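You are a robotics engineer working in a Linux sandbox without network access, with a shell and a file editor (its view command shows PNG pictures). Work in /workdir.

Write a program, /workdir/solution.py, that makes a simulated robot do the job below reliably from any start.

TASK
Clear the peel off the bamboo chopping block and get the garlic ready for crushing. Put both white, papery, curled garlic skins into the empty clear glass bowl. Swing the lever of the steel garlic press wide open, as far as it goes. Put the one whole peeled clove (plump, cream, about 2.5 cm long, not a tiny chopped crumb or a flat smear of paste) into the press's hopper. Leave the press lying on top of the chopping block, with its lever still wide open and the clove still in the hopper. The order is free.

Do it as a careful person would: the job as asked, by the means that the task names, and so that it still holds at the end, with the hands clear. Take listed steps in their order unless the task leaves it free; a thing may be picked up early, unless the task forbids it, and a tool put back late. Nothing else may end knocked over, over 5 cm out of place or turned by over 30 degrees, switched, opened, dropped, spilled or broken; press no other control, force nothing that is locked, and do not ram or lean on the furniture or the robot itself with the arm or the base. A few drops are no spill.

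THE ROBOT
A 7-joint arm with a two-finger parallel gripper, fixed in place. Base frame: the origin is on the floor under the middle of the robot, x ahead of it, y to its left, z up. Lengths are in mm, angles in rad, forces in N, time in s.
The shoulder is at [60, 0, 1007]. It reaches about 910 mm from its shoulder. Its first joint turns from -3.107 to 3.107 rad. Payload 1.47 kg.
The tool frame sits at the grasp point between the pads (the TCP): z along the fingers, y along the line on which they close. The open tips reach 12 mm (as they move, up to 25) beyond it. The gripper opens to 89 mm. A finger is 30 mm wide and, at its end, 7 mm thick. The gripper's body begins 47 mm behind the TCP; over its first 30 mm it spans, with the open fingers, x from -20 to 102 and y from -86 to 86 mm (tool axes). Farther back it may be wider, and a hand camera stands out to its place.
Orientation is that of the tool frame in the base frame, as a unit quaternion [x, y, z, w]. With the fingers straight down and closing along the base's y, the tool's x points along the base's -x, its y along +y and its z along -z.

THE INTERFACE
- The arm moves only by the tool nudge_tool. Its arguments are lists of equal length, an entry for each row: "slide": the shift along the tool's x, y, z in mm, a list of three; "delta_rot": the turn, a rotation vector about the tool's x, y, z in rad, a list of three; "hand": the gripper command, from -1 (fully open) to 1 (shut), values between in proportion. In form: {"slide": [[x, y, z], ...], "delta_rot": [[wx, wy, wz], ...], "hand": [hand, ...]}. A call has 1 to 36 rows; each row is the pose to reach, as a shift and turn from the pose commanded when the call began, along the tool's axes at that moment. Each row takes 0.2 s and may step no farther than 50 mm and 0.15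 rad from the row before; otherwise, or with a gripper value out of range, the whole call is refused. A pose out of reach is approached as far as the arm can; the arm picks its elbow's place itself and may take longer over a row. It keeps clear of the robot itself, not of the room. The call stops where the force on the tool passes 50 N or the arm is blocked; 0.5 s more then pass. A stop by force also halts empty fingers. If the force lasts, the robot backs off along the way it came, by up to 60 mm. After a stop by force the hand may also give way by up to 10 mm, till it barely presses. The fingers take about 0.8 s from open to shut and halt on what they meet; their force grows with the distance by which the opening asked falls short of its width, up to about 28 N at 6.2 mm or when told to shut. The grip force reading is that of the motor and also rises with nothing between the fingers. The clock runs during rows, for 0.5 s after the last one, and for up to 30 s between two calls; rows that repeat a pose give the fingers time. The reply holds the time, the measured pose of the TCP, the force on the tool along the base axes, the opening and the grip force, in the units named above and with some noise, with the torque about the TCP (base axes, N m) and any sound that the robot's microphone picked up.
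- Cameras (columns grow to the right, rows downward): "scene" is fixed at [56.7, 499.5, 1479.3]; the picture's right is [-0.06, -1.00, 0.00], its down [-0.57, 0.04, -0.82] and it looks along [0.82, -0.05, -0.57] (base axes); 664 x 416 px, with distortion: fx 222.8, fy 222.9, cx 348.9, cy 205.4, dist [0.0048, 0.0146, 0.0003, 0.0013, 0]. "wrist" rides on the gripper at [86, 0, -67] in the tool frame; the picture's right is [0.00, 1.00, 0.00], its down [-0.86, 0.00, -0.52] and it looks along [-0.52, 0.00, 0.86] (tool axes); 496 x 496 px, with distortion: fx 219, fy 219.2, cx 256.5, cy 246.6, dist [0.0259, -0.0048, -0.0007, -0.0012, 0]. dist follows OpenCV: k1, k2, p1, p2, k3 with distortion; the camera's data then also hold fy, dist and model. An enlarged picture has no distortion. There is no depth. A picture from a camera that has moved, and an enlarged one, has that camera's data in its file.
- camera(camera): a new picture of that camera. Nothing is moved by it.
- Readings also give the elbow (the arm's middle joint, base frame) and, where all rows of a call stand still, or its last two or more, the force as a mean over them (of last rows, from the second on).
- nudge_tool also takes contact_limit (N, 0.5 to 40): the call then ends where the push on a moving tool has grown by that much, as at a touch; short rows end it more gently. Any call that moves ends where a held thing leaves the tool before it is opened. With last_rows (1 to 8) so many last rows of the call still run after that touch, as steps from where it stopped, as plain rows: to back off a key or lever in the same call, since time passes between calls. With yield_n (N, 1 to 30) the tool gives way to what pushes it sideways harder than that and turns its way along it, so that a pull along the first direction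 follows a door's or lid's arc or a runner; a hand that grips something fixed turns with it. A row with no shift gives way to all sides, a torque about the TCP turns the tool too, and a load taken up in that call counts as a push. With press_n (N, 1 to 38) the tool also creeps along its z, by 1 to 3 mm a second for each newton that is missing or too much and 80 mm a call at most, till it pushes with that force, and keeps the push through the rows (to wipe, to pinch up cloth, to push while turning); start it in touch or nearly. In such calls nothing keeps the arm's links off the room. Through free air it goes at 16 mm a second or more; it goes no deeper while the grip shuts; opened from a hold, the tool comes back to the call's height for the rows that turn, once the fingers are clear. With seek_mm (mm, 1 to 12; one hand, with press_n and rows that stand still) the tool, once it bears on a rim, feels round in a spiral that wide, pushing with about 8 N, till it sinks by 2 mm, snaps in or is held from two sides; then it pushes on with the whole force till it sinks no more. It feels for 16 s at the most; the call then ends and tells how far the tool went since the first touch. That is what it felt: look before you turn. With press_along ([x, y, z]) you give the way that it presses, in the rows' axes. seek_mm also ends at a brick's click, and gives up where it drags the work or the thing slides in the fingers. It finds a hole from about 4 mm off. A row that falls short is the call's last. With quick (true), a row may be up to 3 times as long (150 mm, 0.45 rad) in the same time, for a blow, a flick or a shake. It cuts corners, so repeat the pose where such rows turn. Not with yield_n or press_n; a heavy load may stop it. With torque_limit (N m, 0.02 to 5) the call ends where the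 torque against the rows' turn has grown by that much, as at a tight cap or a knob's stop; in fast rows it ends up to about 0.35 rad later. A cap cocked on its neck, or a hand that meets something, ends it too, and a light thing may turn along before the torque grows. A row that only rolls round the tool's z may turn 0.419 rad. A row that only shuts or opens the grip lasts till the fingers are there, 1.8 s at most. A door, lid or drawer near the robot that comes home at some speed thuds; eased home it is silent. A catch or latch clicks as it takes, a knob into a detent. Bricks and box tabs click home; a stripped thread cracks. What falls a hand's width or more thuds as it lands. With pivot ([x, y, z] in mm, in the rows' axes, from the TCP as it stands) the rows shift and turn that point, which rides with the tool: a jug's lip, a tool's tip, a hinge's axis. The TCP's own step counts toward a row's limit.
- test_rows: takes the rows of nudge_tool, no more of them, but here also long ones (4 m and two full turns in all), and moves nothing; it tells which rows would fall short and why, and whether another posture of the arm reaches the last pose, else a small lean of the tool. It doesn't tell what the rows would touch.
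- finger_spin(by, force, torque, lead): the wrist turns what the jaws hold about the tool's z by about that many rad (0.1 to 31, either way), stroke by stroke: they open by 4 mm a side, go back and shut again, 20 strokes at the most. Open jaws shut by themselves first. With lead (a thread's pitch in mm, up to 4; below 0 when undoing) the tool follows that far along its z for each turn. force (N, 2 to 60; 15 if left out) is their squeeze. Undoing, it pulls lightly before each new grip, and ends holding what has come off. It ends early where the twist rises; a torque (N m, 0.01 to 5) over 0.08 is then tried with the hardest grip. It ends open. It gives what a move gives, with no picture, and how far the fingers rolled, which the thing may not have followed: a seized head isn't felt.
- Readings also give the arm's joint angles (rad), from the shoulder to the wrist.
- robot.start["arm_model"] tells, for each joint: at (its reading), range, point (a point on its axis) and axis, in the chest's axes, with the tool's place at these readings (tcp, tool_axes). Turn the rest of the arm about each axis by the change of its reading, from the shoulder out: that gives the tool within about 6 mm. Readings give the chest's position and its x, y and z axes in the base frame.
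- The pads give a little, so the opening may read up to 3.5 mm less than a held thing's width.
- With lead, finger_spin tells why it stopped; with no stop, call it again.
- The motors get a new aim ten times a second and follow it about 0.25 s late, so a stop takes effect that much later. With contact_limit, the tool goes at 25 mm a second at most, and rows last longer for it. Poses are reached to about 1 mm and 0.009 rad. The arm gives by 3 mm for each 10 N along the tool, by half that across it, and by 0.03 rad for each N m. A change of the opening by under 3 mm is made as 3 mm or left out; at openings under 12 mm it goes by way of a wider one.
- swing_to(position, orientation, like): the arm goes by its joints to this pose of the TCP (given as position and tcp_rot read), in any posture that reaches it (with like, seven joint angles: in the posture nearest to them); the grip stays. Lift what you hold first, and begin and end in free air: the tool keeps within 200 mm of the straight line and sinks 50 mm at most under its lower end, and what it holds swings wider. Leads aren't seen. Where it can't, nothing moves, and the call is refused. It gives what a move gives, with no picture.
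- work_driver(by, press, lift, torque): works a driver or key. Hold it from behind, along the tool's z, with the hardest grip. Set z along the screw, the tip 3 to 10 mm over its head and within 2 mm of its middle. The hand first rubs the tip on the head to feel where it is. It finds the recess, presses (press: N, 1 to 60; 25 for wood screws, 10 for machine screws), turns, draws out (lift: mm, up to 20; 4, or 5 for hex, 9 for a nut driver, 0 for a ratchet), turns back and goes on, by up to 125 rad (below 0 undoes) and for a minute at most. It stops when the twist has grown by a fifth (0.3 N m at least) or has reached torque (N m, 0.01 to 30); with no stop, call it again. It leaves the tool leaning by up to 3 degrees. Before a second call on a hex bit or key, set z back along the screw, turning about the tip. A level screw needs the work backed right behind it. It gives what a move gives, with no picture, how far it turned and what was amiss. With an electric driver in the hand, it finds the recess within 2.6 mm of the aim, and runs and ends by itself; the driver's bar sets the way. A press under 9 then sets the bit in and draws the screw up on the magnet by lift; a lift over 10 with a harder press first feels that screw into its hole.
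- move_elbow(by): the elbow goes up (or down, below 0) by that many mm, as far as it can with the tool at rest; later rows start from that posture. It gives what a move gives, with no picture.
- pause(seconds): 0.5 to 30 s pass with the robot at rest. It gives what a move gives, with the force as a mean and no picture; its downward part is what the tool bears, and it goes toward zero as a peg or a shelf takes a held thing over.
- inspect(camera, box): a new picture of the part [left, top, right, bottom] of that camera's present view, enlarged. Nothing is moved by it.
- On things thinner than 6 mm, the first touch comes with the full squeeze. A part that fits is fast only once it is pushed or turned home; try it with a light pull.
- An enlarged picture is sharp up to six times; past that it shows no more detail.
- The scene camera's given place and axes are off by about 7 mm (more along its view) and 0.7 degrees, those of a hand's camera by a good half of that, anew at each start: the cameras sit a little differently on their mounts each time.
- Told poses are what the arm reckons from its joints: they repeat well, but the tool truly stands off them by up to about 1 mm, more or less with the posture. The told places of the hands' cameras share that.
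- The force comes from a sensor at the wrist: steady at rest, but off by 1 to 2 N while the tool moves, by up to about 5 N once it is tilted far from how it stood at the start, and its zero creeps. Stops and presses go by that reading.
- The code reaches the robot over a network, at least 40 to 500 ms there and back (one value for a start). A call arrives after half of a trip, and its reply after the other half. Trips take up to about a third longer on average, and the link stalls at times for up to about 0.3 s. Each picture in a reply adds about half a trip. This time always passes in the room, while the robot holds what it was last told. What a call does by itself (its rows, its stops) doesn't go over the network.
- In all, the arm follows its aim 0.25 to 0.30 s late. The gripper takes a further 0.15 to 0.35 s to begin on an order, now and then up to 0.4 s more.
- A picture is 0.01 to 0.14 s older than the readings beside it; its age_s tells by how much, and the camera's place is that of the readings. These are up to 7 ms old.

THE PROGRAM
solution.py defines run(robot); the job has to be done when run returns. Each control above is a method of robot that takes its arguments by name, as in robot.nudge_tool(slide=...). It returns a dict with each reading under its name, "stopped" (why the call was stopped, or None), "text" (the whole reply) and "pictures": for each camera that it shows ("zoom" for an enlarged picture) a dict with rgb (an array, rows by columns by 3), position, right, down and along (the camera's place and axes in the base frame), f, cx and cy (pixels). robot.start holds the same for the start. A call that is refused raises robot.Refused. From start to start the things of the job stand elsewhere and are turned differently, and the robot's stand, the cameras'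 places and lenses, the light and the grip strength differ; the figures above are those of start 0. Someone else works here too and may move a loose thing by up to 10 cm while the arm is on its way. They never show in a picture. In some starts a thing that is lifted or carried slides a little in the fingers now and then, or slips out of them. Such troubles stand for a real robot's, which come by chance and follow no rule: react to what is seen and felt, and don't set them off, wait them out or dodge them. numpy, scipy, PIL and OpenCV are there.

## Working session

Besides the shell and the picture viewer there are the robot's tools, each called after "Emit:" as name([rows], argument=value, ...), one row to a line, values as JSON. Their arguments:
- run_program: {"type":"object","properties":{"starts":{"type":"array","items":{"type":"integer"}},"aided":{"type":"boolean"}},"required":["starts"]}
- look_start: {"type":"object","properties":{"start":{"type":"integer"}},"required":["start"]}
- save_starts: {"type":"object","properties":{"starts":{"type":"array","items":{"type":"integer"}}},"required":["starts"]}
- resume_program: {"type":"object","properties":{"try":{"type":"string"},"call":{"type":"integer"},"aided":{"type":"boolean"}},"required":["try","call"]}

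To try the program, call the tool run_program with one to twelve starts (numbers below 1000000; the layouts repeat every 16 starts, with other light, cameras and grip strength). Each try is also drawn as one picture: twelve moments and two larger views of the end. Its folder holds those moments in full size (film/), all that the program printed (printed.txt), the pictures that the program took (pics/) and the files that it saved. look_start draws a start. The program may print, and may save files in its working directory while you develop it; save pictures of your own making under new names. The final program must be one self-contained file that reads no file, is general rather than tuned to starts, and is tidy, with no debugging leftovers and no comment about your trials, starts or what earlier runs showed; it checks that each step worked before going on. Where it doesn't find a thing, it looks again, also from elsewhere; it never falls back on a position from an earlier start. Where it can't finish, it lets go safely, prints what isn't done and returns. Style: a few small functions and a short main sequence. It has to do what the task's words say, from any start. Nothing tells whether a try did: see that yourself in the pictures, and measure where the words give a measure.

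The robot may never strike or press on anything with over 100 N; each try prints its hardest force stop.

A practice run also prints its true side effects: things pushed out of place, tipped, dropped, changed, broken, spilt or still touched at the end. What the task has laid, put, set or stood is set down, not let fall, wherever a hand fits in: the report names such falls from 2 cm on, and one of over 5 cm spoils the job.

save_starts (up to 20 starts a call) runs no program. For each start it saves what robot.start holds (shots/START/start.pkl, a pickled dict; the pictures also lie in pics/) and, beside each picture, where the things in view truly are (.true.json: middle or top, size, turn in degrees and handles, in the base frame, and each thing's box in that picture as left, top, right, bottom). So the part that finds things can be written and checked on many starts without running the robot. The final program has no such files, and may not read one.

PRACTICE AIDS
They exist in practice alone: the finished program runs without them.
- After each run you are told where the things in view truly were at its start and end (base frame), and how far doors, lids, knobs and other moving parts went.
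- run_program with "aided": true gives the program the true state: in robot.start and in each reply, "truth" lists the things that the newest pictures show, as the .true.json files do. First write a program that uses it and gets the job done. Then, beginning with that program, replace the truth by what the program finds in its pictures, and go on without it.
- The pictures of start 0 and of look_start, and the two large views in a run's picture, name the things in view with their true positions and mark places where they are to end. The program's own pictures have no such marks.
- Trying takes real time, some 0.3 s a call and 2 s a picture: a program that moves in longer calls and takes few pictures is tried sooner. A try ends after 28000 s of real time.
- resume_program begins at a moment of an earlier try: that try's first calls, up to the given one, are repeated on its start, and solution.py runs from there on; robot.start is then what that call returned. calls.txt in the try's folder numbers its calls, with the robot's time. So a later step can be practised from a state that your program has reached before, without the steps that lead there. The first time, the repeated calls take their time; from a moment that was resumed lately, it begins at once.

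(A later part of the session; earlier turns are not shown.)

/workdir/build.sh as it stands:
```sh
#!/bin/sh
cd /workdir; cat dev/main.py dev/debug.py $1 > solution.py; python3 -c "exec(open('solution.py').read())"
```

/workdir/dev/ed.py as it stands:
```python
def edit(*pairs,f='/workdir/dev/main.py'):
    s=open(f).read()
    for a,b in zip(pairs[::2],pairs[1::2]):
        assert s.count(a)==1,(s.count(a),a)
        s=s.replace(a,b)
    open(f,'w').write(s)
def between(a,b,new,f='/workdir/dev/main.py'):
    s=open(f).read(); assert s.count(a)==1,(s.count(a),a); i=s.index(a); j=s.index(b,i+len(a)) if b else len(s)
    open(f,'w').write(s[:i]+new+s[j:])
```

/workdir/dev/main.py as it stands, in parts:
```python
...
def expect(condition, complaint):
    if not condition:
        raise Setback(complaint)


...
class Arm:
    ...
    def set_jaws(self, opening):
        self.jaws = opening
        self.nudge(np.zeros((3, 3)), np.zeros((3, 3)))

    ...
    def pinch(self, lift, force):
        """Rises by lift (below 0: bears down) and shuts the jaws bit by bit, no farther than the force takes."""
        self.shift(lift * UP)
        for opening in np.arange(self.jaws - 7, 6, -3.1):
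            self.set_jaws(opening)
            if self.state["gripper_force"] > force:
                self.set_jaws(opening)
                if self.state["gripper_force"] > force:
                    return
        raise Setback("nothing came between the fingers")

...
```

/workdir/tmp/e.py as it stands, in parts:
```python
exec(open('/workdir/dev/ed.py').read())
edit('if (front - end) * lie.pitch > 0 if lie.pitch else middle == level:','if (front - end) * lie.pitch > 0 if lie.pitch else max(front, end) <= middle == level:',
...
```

```bash
cd /workdir && for s in 2003 2010 2002 2007; do echo == $s; grep -v "   bit" runs/034_start$s/log.txt | cut -c1-170; done
```

```text
== 2003
block [517.5  224.   922.96   0.  ] score 0.51 mount [-2.73   0.676  3.324 -0.013  0.003  0.003] [[518.0, 224.0, 923.0]]
   bowl [ 627. -133.  880.] 0.85 [ 0.  -0.8]
   in bowl 0 true 0
[46s #28] straddle
   lower 0.1 [674.2 281.1 923.1] lean 0.1 q7 -0.431 open 32.9 0.0
   pinch 16.7 19.9 8.5 z 923.5
[70s #43] lay_in_bowl
      ~garlic skin now (637.0, -136.0, 960.0) [(7.0, 0)]
   there? True 0.73 [-1.   -0.75  0.   -0.02] [-1.  -1.5]
   lower 0.5 [ 640.  -136.6  885.5] lean 0.3 q7 -0.099 open 19.9 7.9
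      ~garlic skin now (637.0, -137.0, 891.0) [(6.0, 0)]
   bowl [ 628. -132.  880.] 0.86 [0.5 0. ]
   in bowl 1 true 1
[90s #55] straddle
   lower 0.0 [561.7 232.8 923. ] lean 0.2 q7 0.812 open 34.3 0.0
   pinch 13.6 15.0 14.3 z 923.4
[115s #71] lay_in_bowl
      ~garlic skin now (611.0, -129.0, 961.0) [(-5.0, 8)]
   there? True 0.69 [-0.75 -1.75  0.   -0.03] [-0.2 -1.8]
   lower 2.6 [ 615.  -128.9  887.6] lean 0.3 q7 -0.059 open 14.7 3.4
      ~garlic skin now (612.0, -129.0, 893.0) [(-3.0, 0)]
      ~garlic skin now (649.0, -137.0, 892.0) [(11.0, 13)]
   bowl [ 627. -132.  880.] 0.85 [ 0.2 -0.5]
   in bowl 2 true 2
      REFUSED swing_to it found no way there; nothing moved
   press [ 523.35 -186.8   879.96    3.08] 0.53 0.31 lie 0 0 lever 0 loaded False err [-0.3 -1. ] 0.4deg true lever -0.0 tilt 0
[142s #85] move_press [467.36 383.96 922.96   5.48]
   there? True 0.55 [-3.   -0.25  0.   -0.01] err [ 2.7 -0.7] 0.1deg true lever -0.0 tilt 0
   lower 1.6 [488.5 361.3 930.6] lean 0.3 q7 -1.508 open 33.9 27.9
      ~garlic press now (529.0, 319.0, 944.0) [(-46.0, 0)]
   press [467.12 382.26 922.96   5.49] 0.66 0.57 lie 0 0 lever 0 loaded False err [-0.1 -0.9] 0.5deg true lever -0.0 tilt 0
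[176s #100] swing_lever
   there? True 0.56 [-1.75  1.5   0.    0.  ] err [-2.4 -1.1] 0.5deg true lever -0.0 tilt 0
      STOP row 14: the held thing left the tool; the command [ 497.  351. 1101.] 0.0 16.9
   press [464.68 382.87 922.96   5.5 ] 0.65 0.57 lie 0 0 lever 0 loaded False err [ 0.6 -0.6] 0.9deg true lever -0.0 tilt 0
[203s #111] swing_lever
   there? True 0.55 [-2.    1.25  0.    0.  ] err [-1.7 -1.1] 1.0deg true lever -0.0 tilt 0
   press [464.24 380.47 922.96   5.51] 0.71 0.38 lie 0 0 lever 138 loaded False err [-0.9 -1.3] 0.7deg true lever 140.0 tilt 0
[236s #124] load_clove
[236s #124] straddle
   lower 0.0 [517.6 224.8 923. ] lean 0.2 q7 2.005 open 33.2 0.1
   pinch 13.6 17.1 9.6 z 925.0
      ~peeled garlic clove now (463.0, 313.0, 967.0) [(-45.0, 4)]
   there? True 0.74 [ 0.75 -1.5   0.    0.  ] err [ 0.7 -1.8] 0.8deg true lever 140.0 tilt 0
   lower 1.3 [482.3 362.7 953.3] lean 0.0 q7 1.518 open 16.8 16.2
      ~peeled garlic clove now (486.0, 365.0, 933.0) [(-54.0, 129)]
   press [463.79 380.81 922.96   5.52] 0.71 0.4 lie 0 0 lever 138 loaded True err [-0.7 -0.9] 0.1deg true lever 140.0 tilt 0
Done: both skins in the bowl, the press on the block, the lever wide open, the clove in the hopper.
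end 284s, 33 pictures, elbow (1098.1, 343.0) q [1.4 1.1 0.7 2.4 1.4 2.3 2.1] swings 24 92s
== 2010
block [466.25 124.   923.13  -0.  ] score 0.45 mount [ 0.48   0.432  6.401  0.004  0.009 -0.003] [[468.0, 124.0, 923.0]]
   bowl [ 558. -264.  880.] 0.87 [-1.5  0.5]
   in bowl 0 true 0
[55s #28] straddle
   lower -1.4 [617.  181.7 921.7] lean 0.1 q7 1.018 open 32.8 0.2
   pinch 10.5 15.2 11.0 z 922.2
[88s #45] lay_in_bowl
      ~garlic skin now (569.0, -269.0, 965.0) [(159.0, 3)]
   there? True 0.73 [ 1.25  0.    0.   -0.06] [-0.2  0.5]
   lower -0.0 [ 568.9 -270.9  885.1] lean 0.4 q7 -0.079 open 14.8 10.2
      ~garlic skin now (571.0, -271.0, 893.0) [(160.0, 0)]
   bowl [ 558. -264.  880.] 0.86 [-1.5  0.5]
   in bowl 1 true 1
[113s #57] straddle
   lower -1.4 [494.5 188.4 921.7] lean 0.4 q7 -1.248 open 33.2 0.4
      STOP row 3: the held thing left the tool; the commande [496. 189. 950.] 17.2 1.2
   pinch 10.5 16.8 14.1 z 925.3
[147s #74] lay_in_bowl
      STOP row 2: the force on the tool passed its limit at  [497. 190. 956.] 10.4 0.2
Setback: what was carried slipped out.
      ~garlic skin now (500.0, 190.0, 929.0) [(118.0, 0)]
   bowl [ 558. -265.  880.] 0.87 [-1.5  0.2]
   in bowl 1 true 1
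[162s #84] straddle
   lower -1.5 [499.  191.4 921.6] lean 0.1 q7 -1.326 open 33.6 0.0
   pinch 19.8 20.0 8.4 z 922.0
[189s #98] lay_in_bowl
      ~garlic skin now (545.0, -258.0, 963.0) [(-9.0, 1)]
   there? True 0.76 [1.   0.   0.   0.22] [-0.5  0.2]
   lower -1.1 [ 546.3 -259.   884. ] lean 0.1 q7 -0.115 open 20.0 8.2
      ~garlic skin now (545.0, -258.0, 891.0) [(-9.0, 0)]
      ~garlic skin now (575.0, -275.0, 893.0) [(165.0, 0)]
   bowl [ 558. -264.  880.] 0.87 [-1.5  0.5]
   in bowl 2 true 2
      REFUSED swing_to it found no way there; nothing moved
   press [ 436.48 -139.88  880.13    3.88] 0.6 0.42 lie 0 0 lever 0 loaded False err [-0.4 -0.9] 0.6deg true lever -0.0 tilt 0
[222s #112] move_press [356.64 284.27 923.13   5.83]
   there? True 0.46 [-0.5  -3.25  0.   -0.02] err [2.2 0.8] -0.3deg true lever -0.0 tilt 0
   lower 1.2 [384.6 270.3 930.3] lean 0.3 q7 -2.044 open 34.0 25.8
      ~garlic press now (437.0, 246.0, 944.0) [(-26.0, 0)]
   press [356.83 283.33 923.13   5.83] 0.67 0.52 lie 0 0 lever 0 loaded False err [-0.8 -1. ] 0.3deg true lever -0.0 tilt 0
[262s #127] swing_lever
   there? True 0.57 [ 1.    1.25  0.   -0.01] err [-0.4  0.4] -0.1deg true lever -0.0 tilt 0
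   press [354.88 282.64 923.13   5.84] 0.62 0.4 lie 0 0 lever 140 loaded False err [-0.4 -1.8] -0.2deg true lever 140.0 tilt 0
[297s #140] load_clove
[297s #140] straddle
   lower -1.6 [467.9 124.3 921.5] lean 0.2 q7 1.861 open 33.2 0.0
   pinch 13.6 17.2 8.2 z 923.6
      ~peeled garlic clove now (377.0, 219.0, 967.0) [(-26.0, 1)]
   there? True 0.79 [ 2.25 -1.5   0.    0.01] err [ 2.2 -1.9] 0.4deg true lever 140.0 tilt 0
   lower -0.1 [377.6 272.4 952. ] lean 0.0 q7 1.121 open 17.2 7.8
      ~peeled garlic clove now (380.0, 273.0, 933.0) [(112.0, 129)]
   press [353.37 283.12 923.13   5.85] 0.62 0.42 lie 0 0 lever 140 loaded True err [-1.1 -1.5] -0.1deg true lever 140.0 tilt 0
Done: both skins in the bowl, the press on the block, the lever wide open, the clove in the hopper.
end 365s, 36 pictures, elbow (1120.0, 335.0) q [1.  1.3 1.  2.5 1.1 2.2 2.3] swings 26 124s
== 2002
block [468.5  224.   922.07   0.  ] score 0.52 mount [ 3.544  1.996 -0.156 -0.     0.01  -0.006] [[468.0, 224.0, 923.0]]
   bowl [ 534. -164.  879.] 0.86 [ 2.5 -1.5]
   in bowl 0 true 0
[45s #28] straddle
   lower 1.2 [614.5 131.4 923.3] lean 0.3 q7 0.297 open 33.2 0.0
   pinch 16.7 15.0 10.9 z 923.6
[68s #43] lay_in_bowl
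      ~garlic skin now (547.0, -168.0, 962.0) [(168.0, 1)]
   there? True 0.69 [-1.5  -1.    0.   -0.08] [ 1.  -2.5]
   lower 1.8 [ 546.5 -168.4  885.9] lean 0.3 q7 -0.056 open 15.0 11.5
      ~garlic skin now (547.0, -167.0, 893.0) [(169.0, 0)]
   bowl [ 534. -164.  879.] 0.86 [ 2.2 -1.5]
   in bowl 2 true 1
[87s #55] straddle
   lower 1.0 [630.5  50.2 923.1] lean 0.2 q7 -1.107 open 33.6 0.4
   pinch 16.7 19.9 14.0 z 923.7
[110s #70] lay_in_bowl
      ~garlic skin now (520.0, -159.0, 961.0) [(176.0, 1)]
   there? True 0.65 [-0.5  -0.75  0.   -0.02] [ 1.8 -2.2]
   lower 1.9 [ 522.1 -160.   886. ] lean 0.2 q7 -0.033 open 19.9 11.7
      ~garlic skin now (519.0, -158.0, 891.0) [(177.0, 0)]
   bowl [ 534. -164.  879.] 0.86 [ 2.5 -1.5]
   in bowl 2 true 2
      REFUSED swing_to it found no way there; nothing moved
      REFUSED swing_to it found no way there; nothing moved
   press [ 314.99 -292.24  879.07    1.09] 0.59 0.36 lie 0 0 lever 0 loaded False err [ 0.7 -1.7] 0.4deg true lever -0.0 tilt 0
[143s #86] move_press [418.36 383.96 922.07   5.57]
   there? True 0.4 [-2.25 -1.25  0.   -0.01] err [-1.4 -0.5] 0.0deg true lever -0.0 tilt 0
   lower 1.9 [441.5 364.4 930. ] lean 0.3 q7 1.058 open 33.9 28.1
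      ~garlic press now (482.0, 326.0, 944.0) [(-41.0, 0)]
   press [418.61 385.42 922.07   5.57] 0.63 0.53 lie 0 0 lever 0 loaded False err [1.  2.9] 0.3deg true lever -0.0 tilt 0
[180s #101] swing_lever
   there? True 0.57 [-3.5  0.   0.  -0. ] err [-1.6  0.6] 0.2deg true lever -0.0 tilt 0
      ~garlic press now (487.0, 328.0, 944.0) [(-41.0, 0)]
   press [421.   386.3  922.07   5.59] 0.7 0.39 lie 0 0 lever 140 loaded False err [-0.1  2.1] 1.0deg true lever 140.0 tilt 0
[211s #114] load_clove
[211s #114] straddle
   lower 1.3 [470.6 226.  923.4] lean 0.1 q7 2.054 open 33.2 0.1
   pinch 13.6 17.1 11.6 z 925.1
      ~peeled garlic clove now (423.0, 317.0, 966.0) [(-42.0, 0)]
   there? True 0.74 [-1.5  0.5  0.   0. ] err [-1.6  1.6] 1.3deg true lever 140.0 tilt 0
   lower 2.4 [440.3 370.  953.5] lean 0.1 q7 1.492 open 17.1 11.4
      ~peeled garlic clove now (435.0, 372.0, 933.0) [(10.0, 127)]
   press [420.56 386.67 922.07   5.59] 0.72 0.39 lie 0 0 lever 140 loaded True err [0.1 2.4] 0.4deg true lever 140.0 tilt 0
Done: both skins in the bowl, the press on the block, the lever wide open, the clove in the hopper.
end 258s, 32 pictures, elbow (1103.9, 341.1) q [1.6 1.2 1.8 2.5 1.5 2.4 2.1] swings 22 83s
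== 2007
block [518.25 274.25 924.16   0.  ] score 0.51 mount [-0.571  5.792  1.414  0.002  0.001 -0.003] [[518.0, 274.0, 923.0]]
   bowl [597. -72. 881.] 0.87 [0.  0.5]
   in bowl 0 true 0
[59s #28] straddle
   lower -1.4 [638.7 220.6 922.8] lean 0.3 q7 -0.374 open 32.9 0.0
   pinch 16.7 19.9 8.7 z 923.2
[89s #43] lay_in_bowl
      ~garlic skin now (608.0, -74.0, 960.0) [(11.0, 1)]
   there? True 0.72 [-1.   -1.    0.   -0.11] [-1.  -0.5]
      STOP row 5: the held thing left the tool; the commande [610. -73. 938.] 16.3 0.1
   lower 27.2 [610.2 -72.9 913.4] lean 0.2 q7 -0.051 open 16.3 0.1
Setback: what was carried slipped out.
      ~garlic skin now (606.0, -63.0, 892.0) [(-16.0, 139)]
   bowl [597. -72. 881.] 0.87 [-0.2  0.5]
   in bowl 1 true 1
[108s #54] straddle
   lower -1.3 [558.9 306.3 922.9] lean 0.0 q7 -0.298 open 31.2 0.1
   pinch 10.5 15.2 14.9 z 923.2
[143s #71] lay_in_bowl
      ~garlic skin now (584.0, -69.0, 963.0) [(178.0, 3)]
   there? True 0.73 [1.   0.25 0.   0.07] [0.8 0.8]
   lower 13.1 [584.  -69.2 899.3] lean 0.3 q7 -0.054 open 15.2 14.7
      ~garlic skin now (583.0, -68.0, 893.0) [(178.0, 0)]
   bowl [597. -71. 881.] 0.87 [0.  0.8]
   in bowl 2 true 2
      REFUSED swing_to it found no way there; nothing moved
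   press [ 366.64 -267.31  881.16    0.32] 0.6 0.4 lie 0 0 lever 0 loaded False err [1.1 1.4] 0.1deg true lever -0.0 tilt 1
[175s #85] move_press [398.1  444.15 924.16   5.65]
   there? True 0.57 [ 0.25  0.    0.   -0.01] err [1.4 1.1] -0.5deg true lever -0.0 tilt 1
   lower 0.3 [422.5 426.3 930.5] lean 0.1 q7 1.778 open 34.0 27.9
      ~garlic press now (469.0, 394.0, 944.0) [(-36.0, 0)]
   press [397.56 445.76 924.16   5.66] 0.67 0.58 lie 0 0 lever 0 loaded False err [0. 1.] 0.2deg true lever -0.0 tilt 0
[216s #100] swing_lever
   there? True 0.55 [ 0.5   2.    0.   -0.01] err [-0.8  2.8] -0.2deg true lever -0.0 tilt 0
   press [397.62 445.03 924.16   5.66] 0.72 0.4 lie 0 0 lever 140 loaded False err [-0.3  0. ] 0.6deg true lever 140.0 tilt 0
[250s #113] load_clove
[250s #113] straddle
   lower -1.5 [519.  275.3 922.7] lean 0.0 q7 2.082 open 33.2 0.2
   pinch 13.6 17.3 9.8 z 925.0
      ~peeled garlic clove now (407.0, 378.0, 969.0) [(-37.0, 1)]
   there? True 0.77 [ 0.25 -1.75  0.    0.01] err [ 0.9 -1. ] 1.2deg true lever 140.0 tilt 0
   lower 0.0 [418.4 430.5 953.2] lean 0.4 q7 1.529 open 17.3 9.3
      ~peeled garlic clove now (412.0, 435.0, 935.0) [(88.0, 117)]
   press [397.35 444.53 924.16   5.67] 0.73 0.39 lie 0 0 lever 140 loaded True err [-0.2 -0.4] 0.8deg true lever 140.0 tilt 0
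Done: both skins in the bowl, the press on the block, the lever wide open, the clove in the hopper.
end 312s, 31 pictures, elbow (1101.0, 339.9) q [1.6 1.1 1.  2.4 1.4 2.2 2.1] swings 22 101s
```

```bash
cd /workdir && ls runs/034_start2010; sed -n 60,80p runs/034_start2010/calls.txt | cut -c1-260
```

```text
calls.txt
film
film.png
log.txt
pics
printed.txt
shots.pkl
solution.py
60 119.8 s inspect
61 123.7 s swing_to
62 125.9 s nudge_tool
63 126.3 s inspect
64 128.1 s nudge_tool
65 129.8 s nudge_tool
66 132.7 s nudge_tool
67 133.9 s nudge_tool
68 135.9 s nudge_tool
69 137.5 s nudge_tool
70 139.1 s nudge_tool
71 141.5 s nudge_tool
72 143.3 s nudge_tool
73 145.1 s nudge_tool
74 146.8 s nudge_tool
75 148.1 s nudge_tool
76 150.1 s nudge_tool
77 152.3 s nudge_tool
78 155.0 s swing_to
79 156.4 s nudge_tool
80 157.0 s inspect
```

View /workdir/runs/034_start2010/film.png

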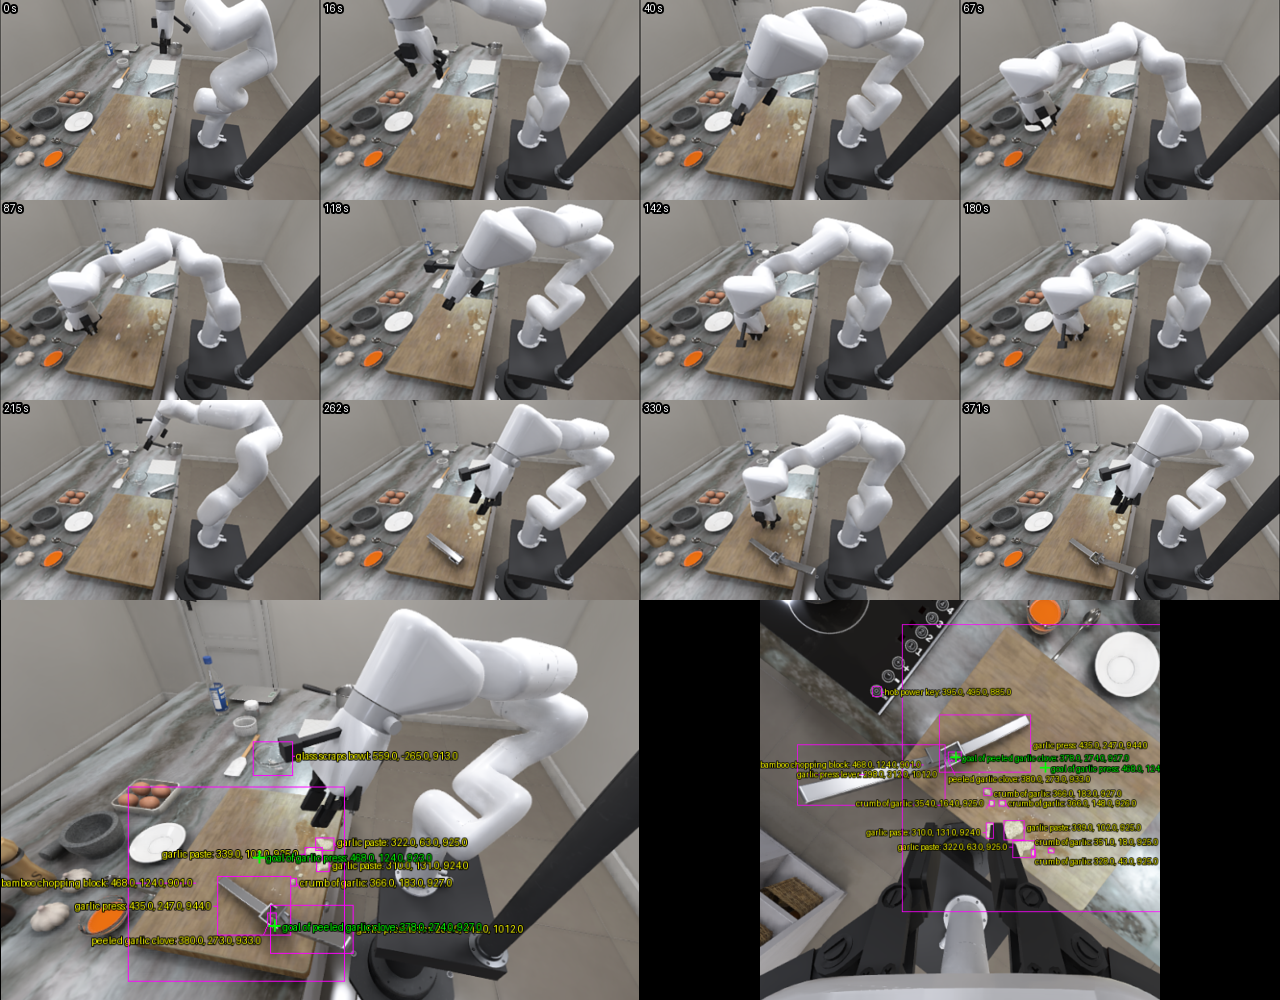

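```bash
cd /workdir && python3 - <<'E'
import glob,re
rows=[]
for f in sorted(glob.glob('runs/0[2-3]*/log.txt')):
    L=open(f).read().split('\n')
    for i,l in enumerate(L):
        if l.startswith('   pinch'):
            lo=[x for x in L[:i] if x.startswith('   lower')][-1]
            z0=float(re.findall(r'\[(.*?)\]',lo)[0].split()[2]); p=l.split()
            j=i+1
            while j<len(L) and not L[j].startswith(('   lower','Setback','   bowl','   press')): j+=1
            bit=[x for x in L[:i] if 'straddle' in x or 'load_clove' in x][-2:]
            kind='clove' if any('load_clove' in x for x in bit[-2:]) and 'lay_in_bowl' not in ' '.join(L[i:j]) else 'skin'
            st=' '.join(x.strip()[:60] for x in L[i-2:j] if 'STOP' in x)
            rows.append((kind,float(p[-1])-z0,float(p[1]),float(p[2]),float(p[3]),f.split('/')[1],L[j][:30] if j<len(L) else '',st))
sk=[r for r in rows if r[0]=='skin']
print(len(sk))
for r in sorted(sk,key=lambda r:-r[1])[:16]: print(r)
print()
for r in rows:
    if r[7]: print(r)
E
```

```text
115
('skin', 3.599999999999909, 10.5, 16.8, 14.1, '034_start2010', 'Setback: what was carried slip', 'STOP row 3: the held thing left the tool; the commande [496. STOP row 2: the force on the tool passed its limit at  [497.')
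('skin', 3.199999999999932, 13.6, 16.7, 10.6, '022_start131', 'Setback: what was carried slip', 'STOP row 3: the held thing left the tool; the commande [676. STOP row 2: the held thing left the tool; the commande [676.')
('skin', 1.7999999999999545, 13.6, 18.8, 12.9, '025_start1007', '   lower 39.8 [571.5 -66.3 925', 'STOP row 4: the held thing left the tool; the commande [572.')
('skin', 1.0, 13.6, 14.7, 6.3, '020_start16', '   lower 4.3 [696.8 -82.1 889.', 'STOP row 3: the held thing left the tool; the commande [694.')
('skin', 0.8999999999999773, 13.6, 19.6, 15.7, '025_start1003', '   lower 0.3 [ 664.4 -246.5  8', '')
('skin', 0.8999999999999773, 16.7, 19.6, 8.5, '034_start2000', 'Setback: what was carried slip', 'STOP row 3: the held thing left the tool; the commande [688. STOP row 2: the held thing left the tool; the commande [688.')
('skin', 0.7999999999999545, 16.7, 19.9, 13.2, '021_start26', '   lower 7.4 [ 570.3 -273.   8', '')
('skin', 0.7999999999999545, 10.5, 15.2, 11.9, '021_start27', '   lower 7.0 [ 639.8 -234.8  8', '')
('skin', 0.7999999999999545, 10.5, 15.3, 11.8, '021_start40', '   lower 0.1 [757.2 -50.4 885.', '')
('skin', 0.7999999999999545, 19.8, 20.3, 10.3, '034_start2001', '   lower -0.1 [616.  -28.5 885', '')
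('skin', 0.7000000000000455, 16.7, 20.0, 6.7, '020_start20', '   lower -0.2 [ 548.5 -209.   ', 'STOP row 3: the held thing left the tool; the commande [577.')
('skin', 0.7000000000000455, 16.7, 20.3, 9.2, '021_start27', '   lower 4.8 [ 664.1 -245.4  8', '')
('skin', 0.6999999999999318, 16.7, 19.8, 11.1, '020_start17', '   lower 30.7 [614.8 -27.7 916', 'STOP row 5: the held thing left the tool; the commande [615.')
('skin', 0.6999999999999318, 19.8, 20.1, 10.3, '020_start22', '   lower -0.9 [ 554.6 -274.4  ', '')
('skin', 0.6999999999999318, 13.6, 15.1, 5.9, '021_start23', '   lower 0.6 [584.1 -71.4 885.', '')
('skin', 0.6000000000000227, 10.5, 15.1, 11.1, '020_start20', '   lower 3.1 [ 524.5 -199.   8', '')

('skin', 1.0, 13.6, 14.7, 6.3, '020_start16', '   lower 4.3 [696.8 -82.1 889.', 'STOP row 3: the held thing left the tool; the commande [694.')
('skin', 0.6999999999999318, 16.7, 19.8, 11.1, '020_start17', '   lower 30.7 [614.8 -27.7 916', 'STOP row 5: the held thing left the tool; the commande [615.')
('skin', 0.7000000000000455, 16.7, 20.0, 6.7, '020_start20', '   lower -0.2 [ 548.5 -209.   ', 'STOP row 3: the held thing left the tool; the commande [577.')
('skin', 0.1999999999999318, 13.6, 15.2, 6.4, '022_start113', 'Setback: what was carried slip', 'STOP row 4: the held thing left the tool; the commande [584.')
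('skin', 0.20000000000004547, 13.6, 15.2, 6.4, '022_start131', 'Setback: what was carried slip', 'STOP row 9: the held thing left the tool; the commande [606.')
('skin', 0.5, 16.7, 20.1, 13.3, '022_start131', 'Setback: what was carried slip', 'STOP row 2: the held thing left the tool; the commande [674.')
('skin', 3.199999999999932, 13.6, 16.7, 10.6, '022_start131', 'Setback: what was carried slip', 'STOP row 3: the held thing left the tool; the commande [676. STOP row 2: the held thing left the tool; the commande [676.')
('skin', 0.6000000000000227, 16.7, 20.1, 12.7, '024_start131', 'Setback: what was carried slip', 'STOP row 4: the held thing left the tool; the commande [670.')
('skin', 0.599999999999909, 10.5, 14.3, 13.9, '024_start23', 'Setback: injected.', 'STOP row 1: the held thing left the tool; the commande [558.')
('skin', 0.39999999999997726, 13.6, 15.2, 6.5, '024_start26', 'Setback: what was carried slip', 'STOP row 6: the held thing left the tool; the commande [604.')
('skin', 0.6000000000000227, 13.6, 19.2, 12.7, '025_start1000', 'Setback: what was carried slip', 'STOP row 3: the held thing left the tool; the commande [741.')
('skin', 0.5, 13.6, 19.9, 14.7, '025_start1007', 'Setback: what was carried slip', 'STOP row 13: the held thing left the tool; the command [549.')
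('skin', 1.7999999999999545, 13.6, 18.8, 12.9, '025_start1007', '   lower 39.8 [571.5 -66.3 925', 'STOP row 4: the held thing left the tool; the commande [572.')
('skin', 0.5, 16.7, 20.0, 9.7, '025_start1008', '   lower 25.2 [696.5 -83.2 910', 'STOP row 5: the held thing left the tool; the commande [696.')
('skin', 0.20000000000004547, 10.5, 15.0, 15.9, '025_start1011', '   lower 9.1 [ 615.5 -129.1  8', 'STOP row 9: the held thing left the tool; the commande [ 616')
('skin', 0.8999999999999773, 16.7, 19.6, 8.5, '034_start2000', 'Setback: what was carried slip', 'STOP row 3: the held thing left the tool; the commande [688. STOP row 2: the held thing left the tool; the commande [688.')
('skin', 0.40000000000009095, 16.7, 19.9, 8.7, '034_start2007', '   lower 27.2 [610.2 -72.9 913', 'STOP row 5: the held thing left the tool; the commande [610.')
('skin', 3.599999999999909, 10.5, 16.8, 14.1, '034_start2010', 'Setback: what was carried slip', 'STOP row 3: the held thing left the tool; the commande [496. STOP row 2: the force on the tool passed its limit at  [497.')
```

```bash
cd /workdir && python3 - <<'E'
exec(open('/workdir/dev/ed.py').read())
edit("""            self.set_jaws(opening)
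            if self.state["gripper_force"] > force:
                self.set_jaws(opening)
""","""            self.set_jaws(opening)
            expect(not self.state["stopped"], "the thing slid away between the fingers")
            if self.state["gripper_force"] > force:
                self.set_jaws(opening)
""")
E
./build.sh
```

```text
(no output)
```

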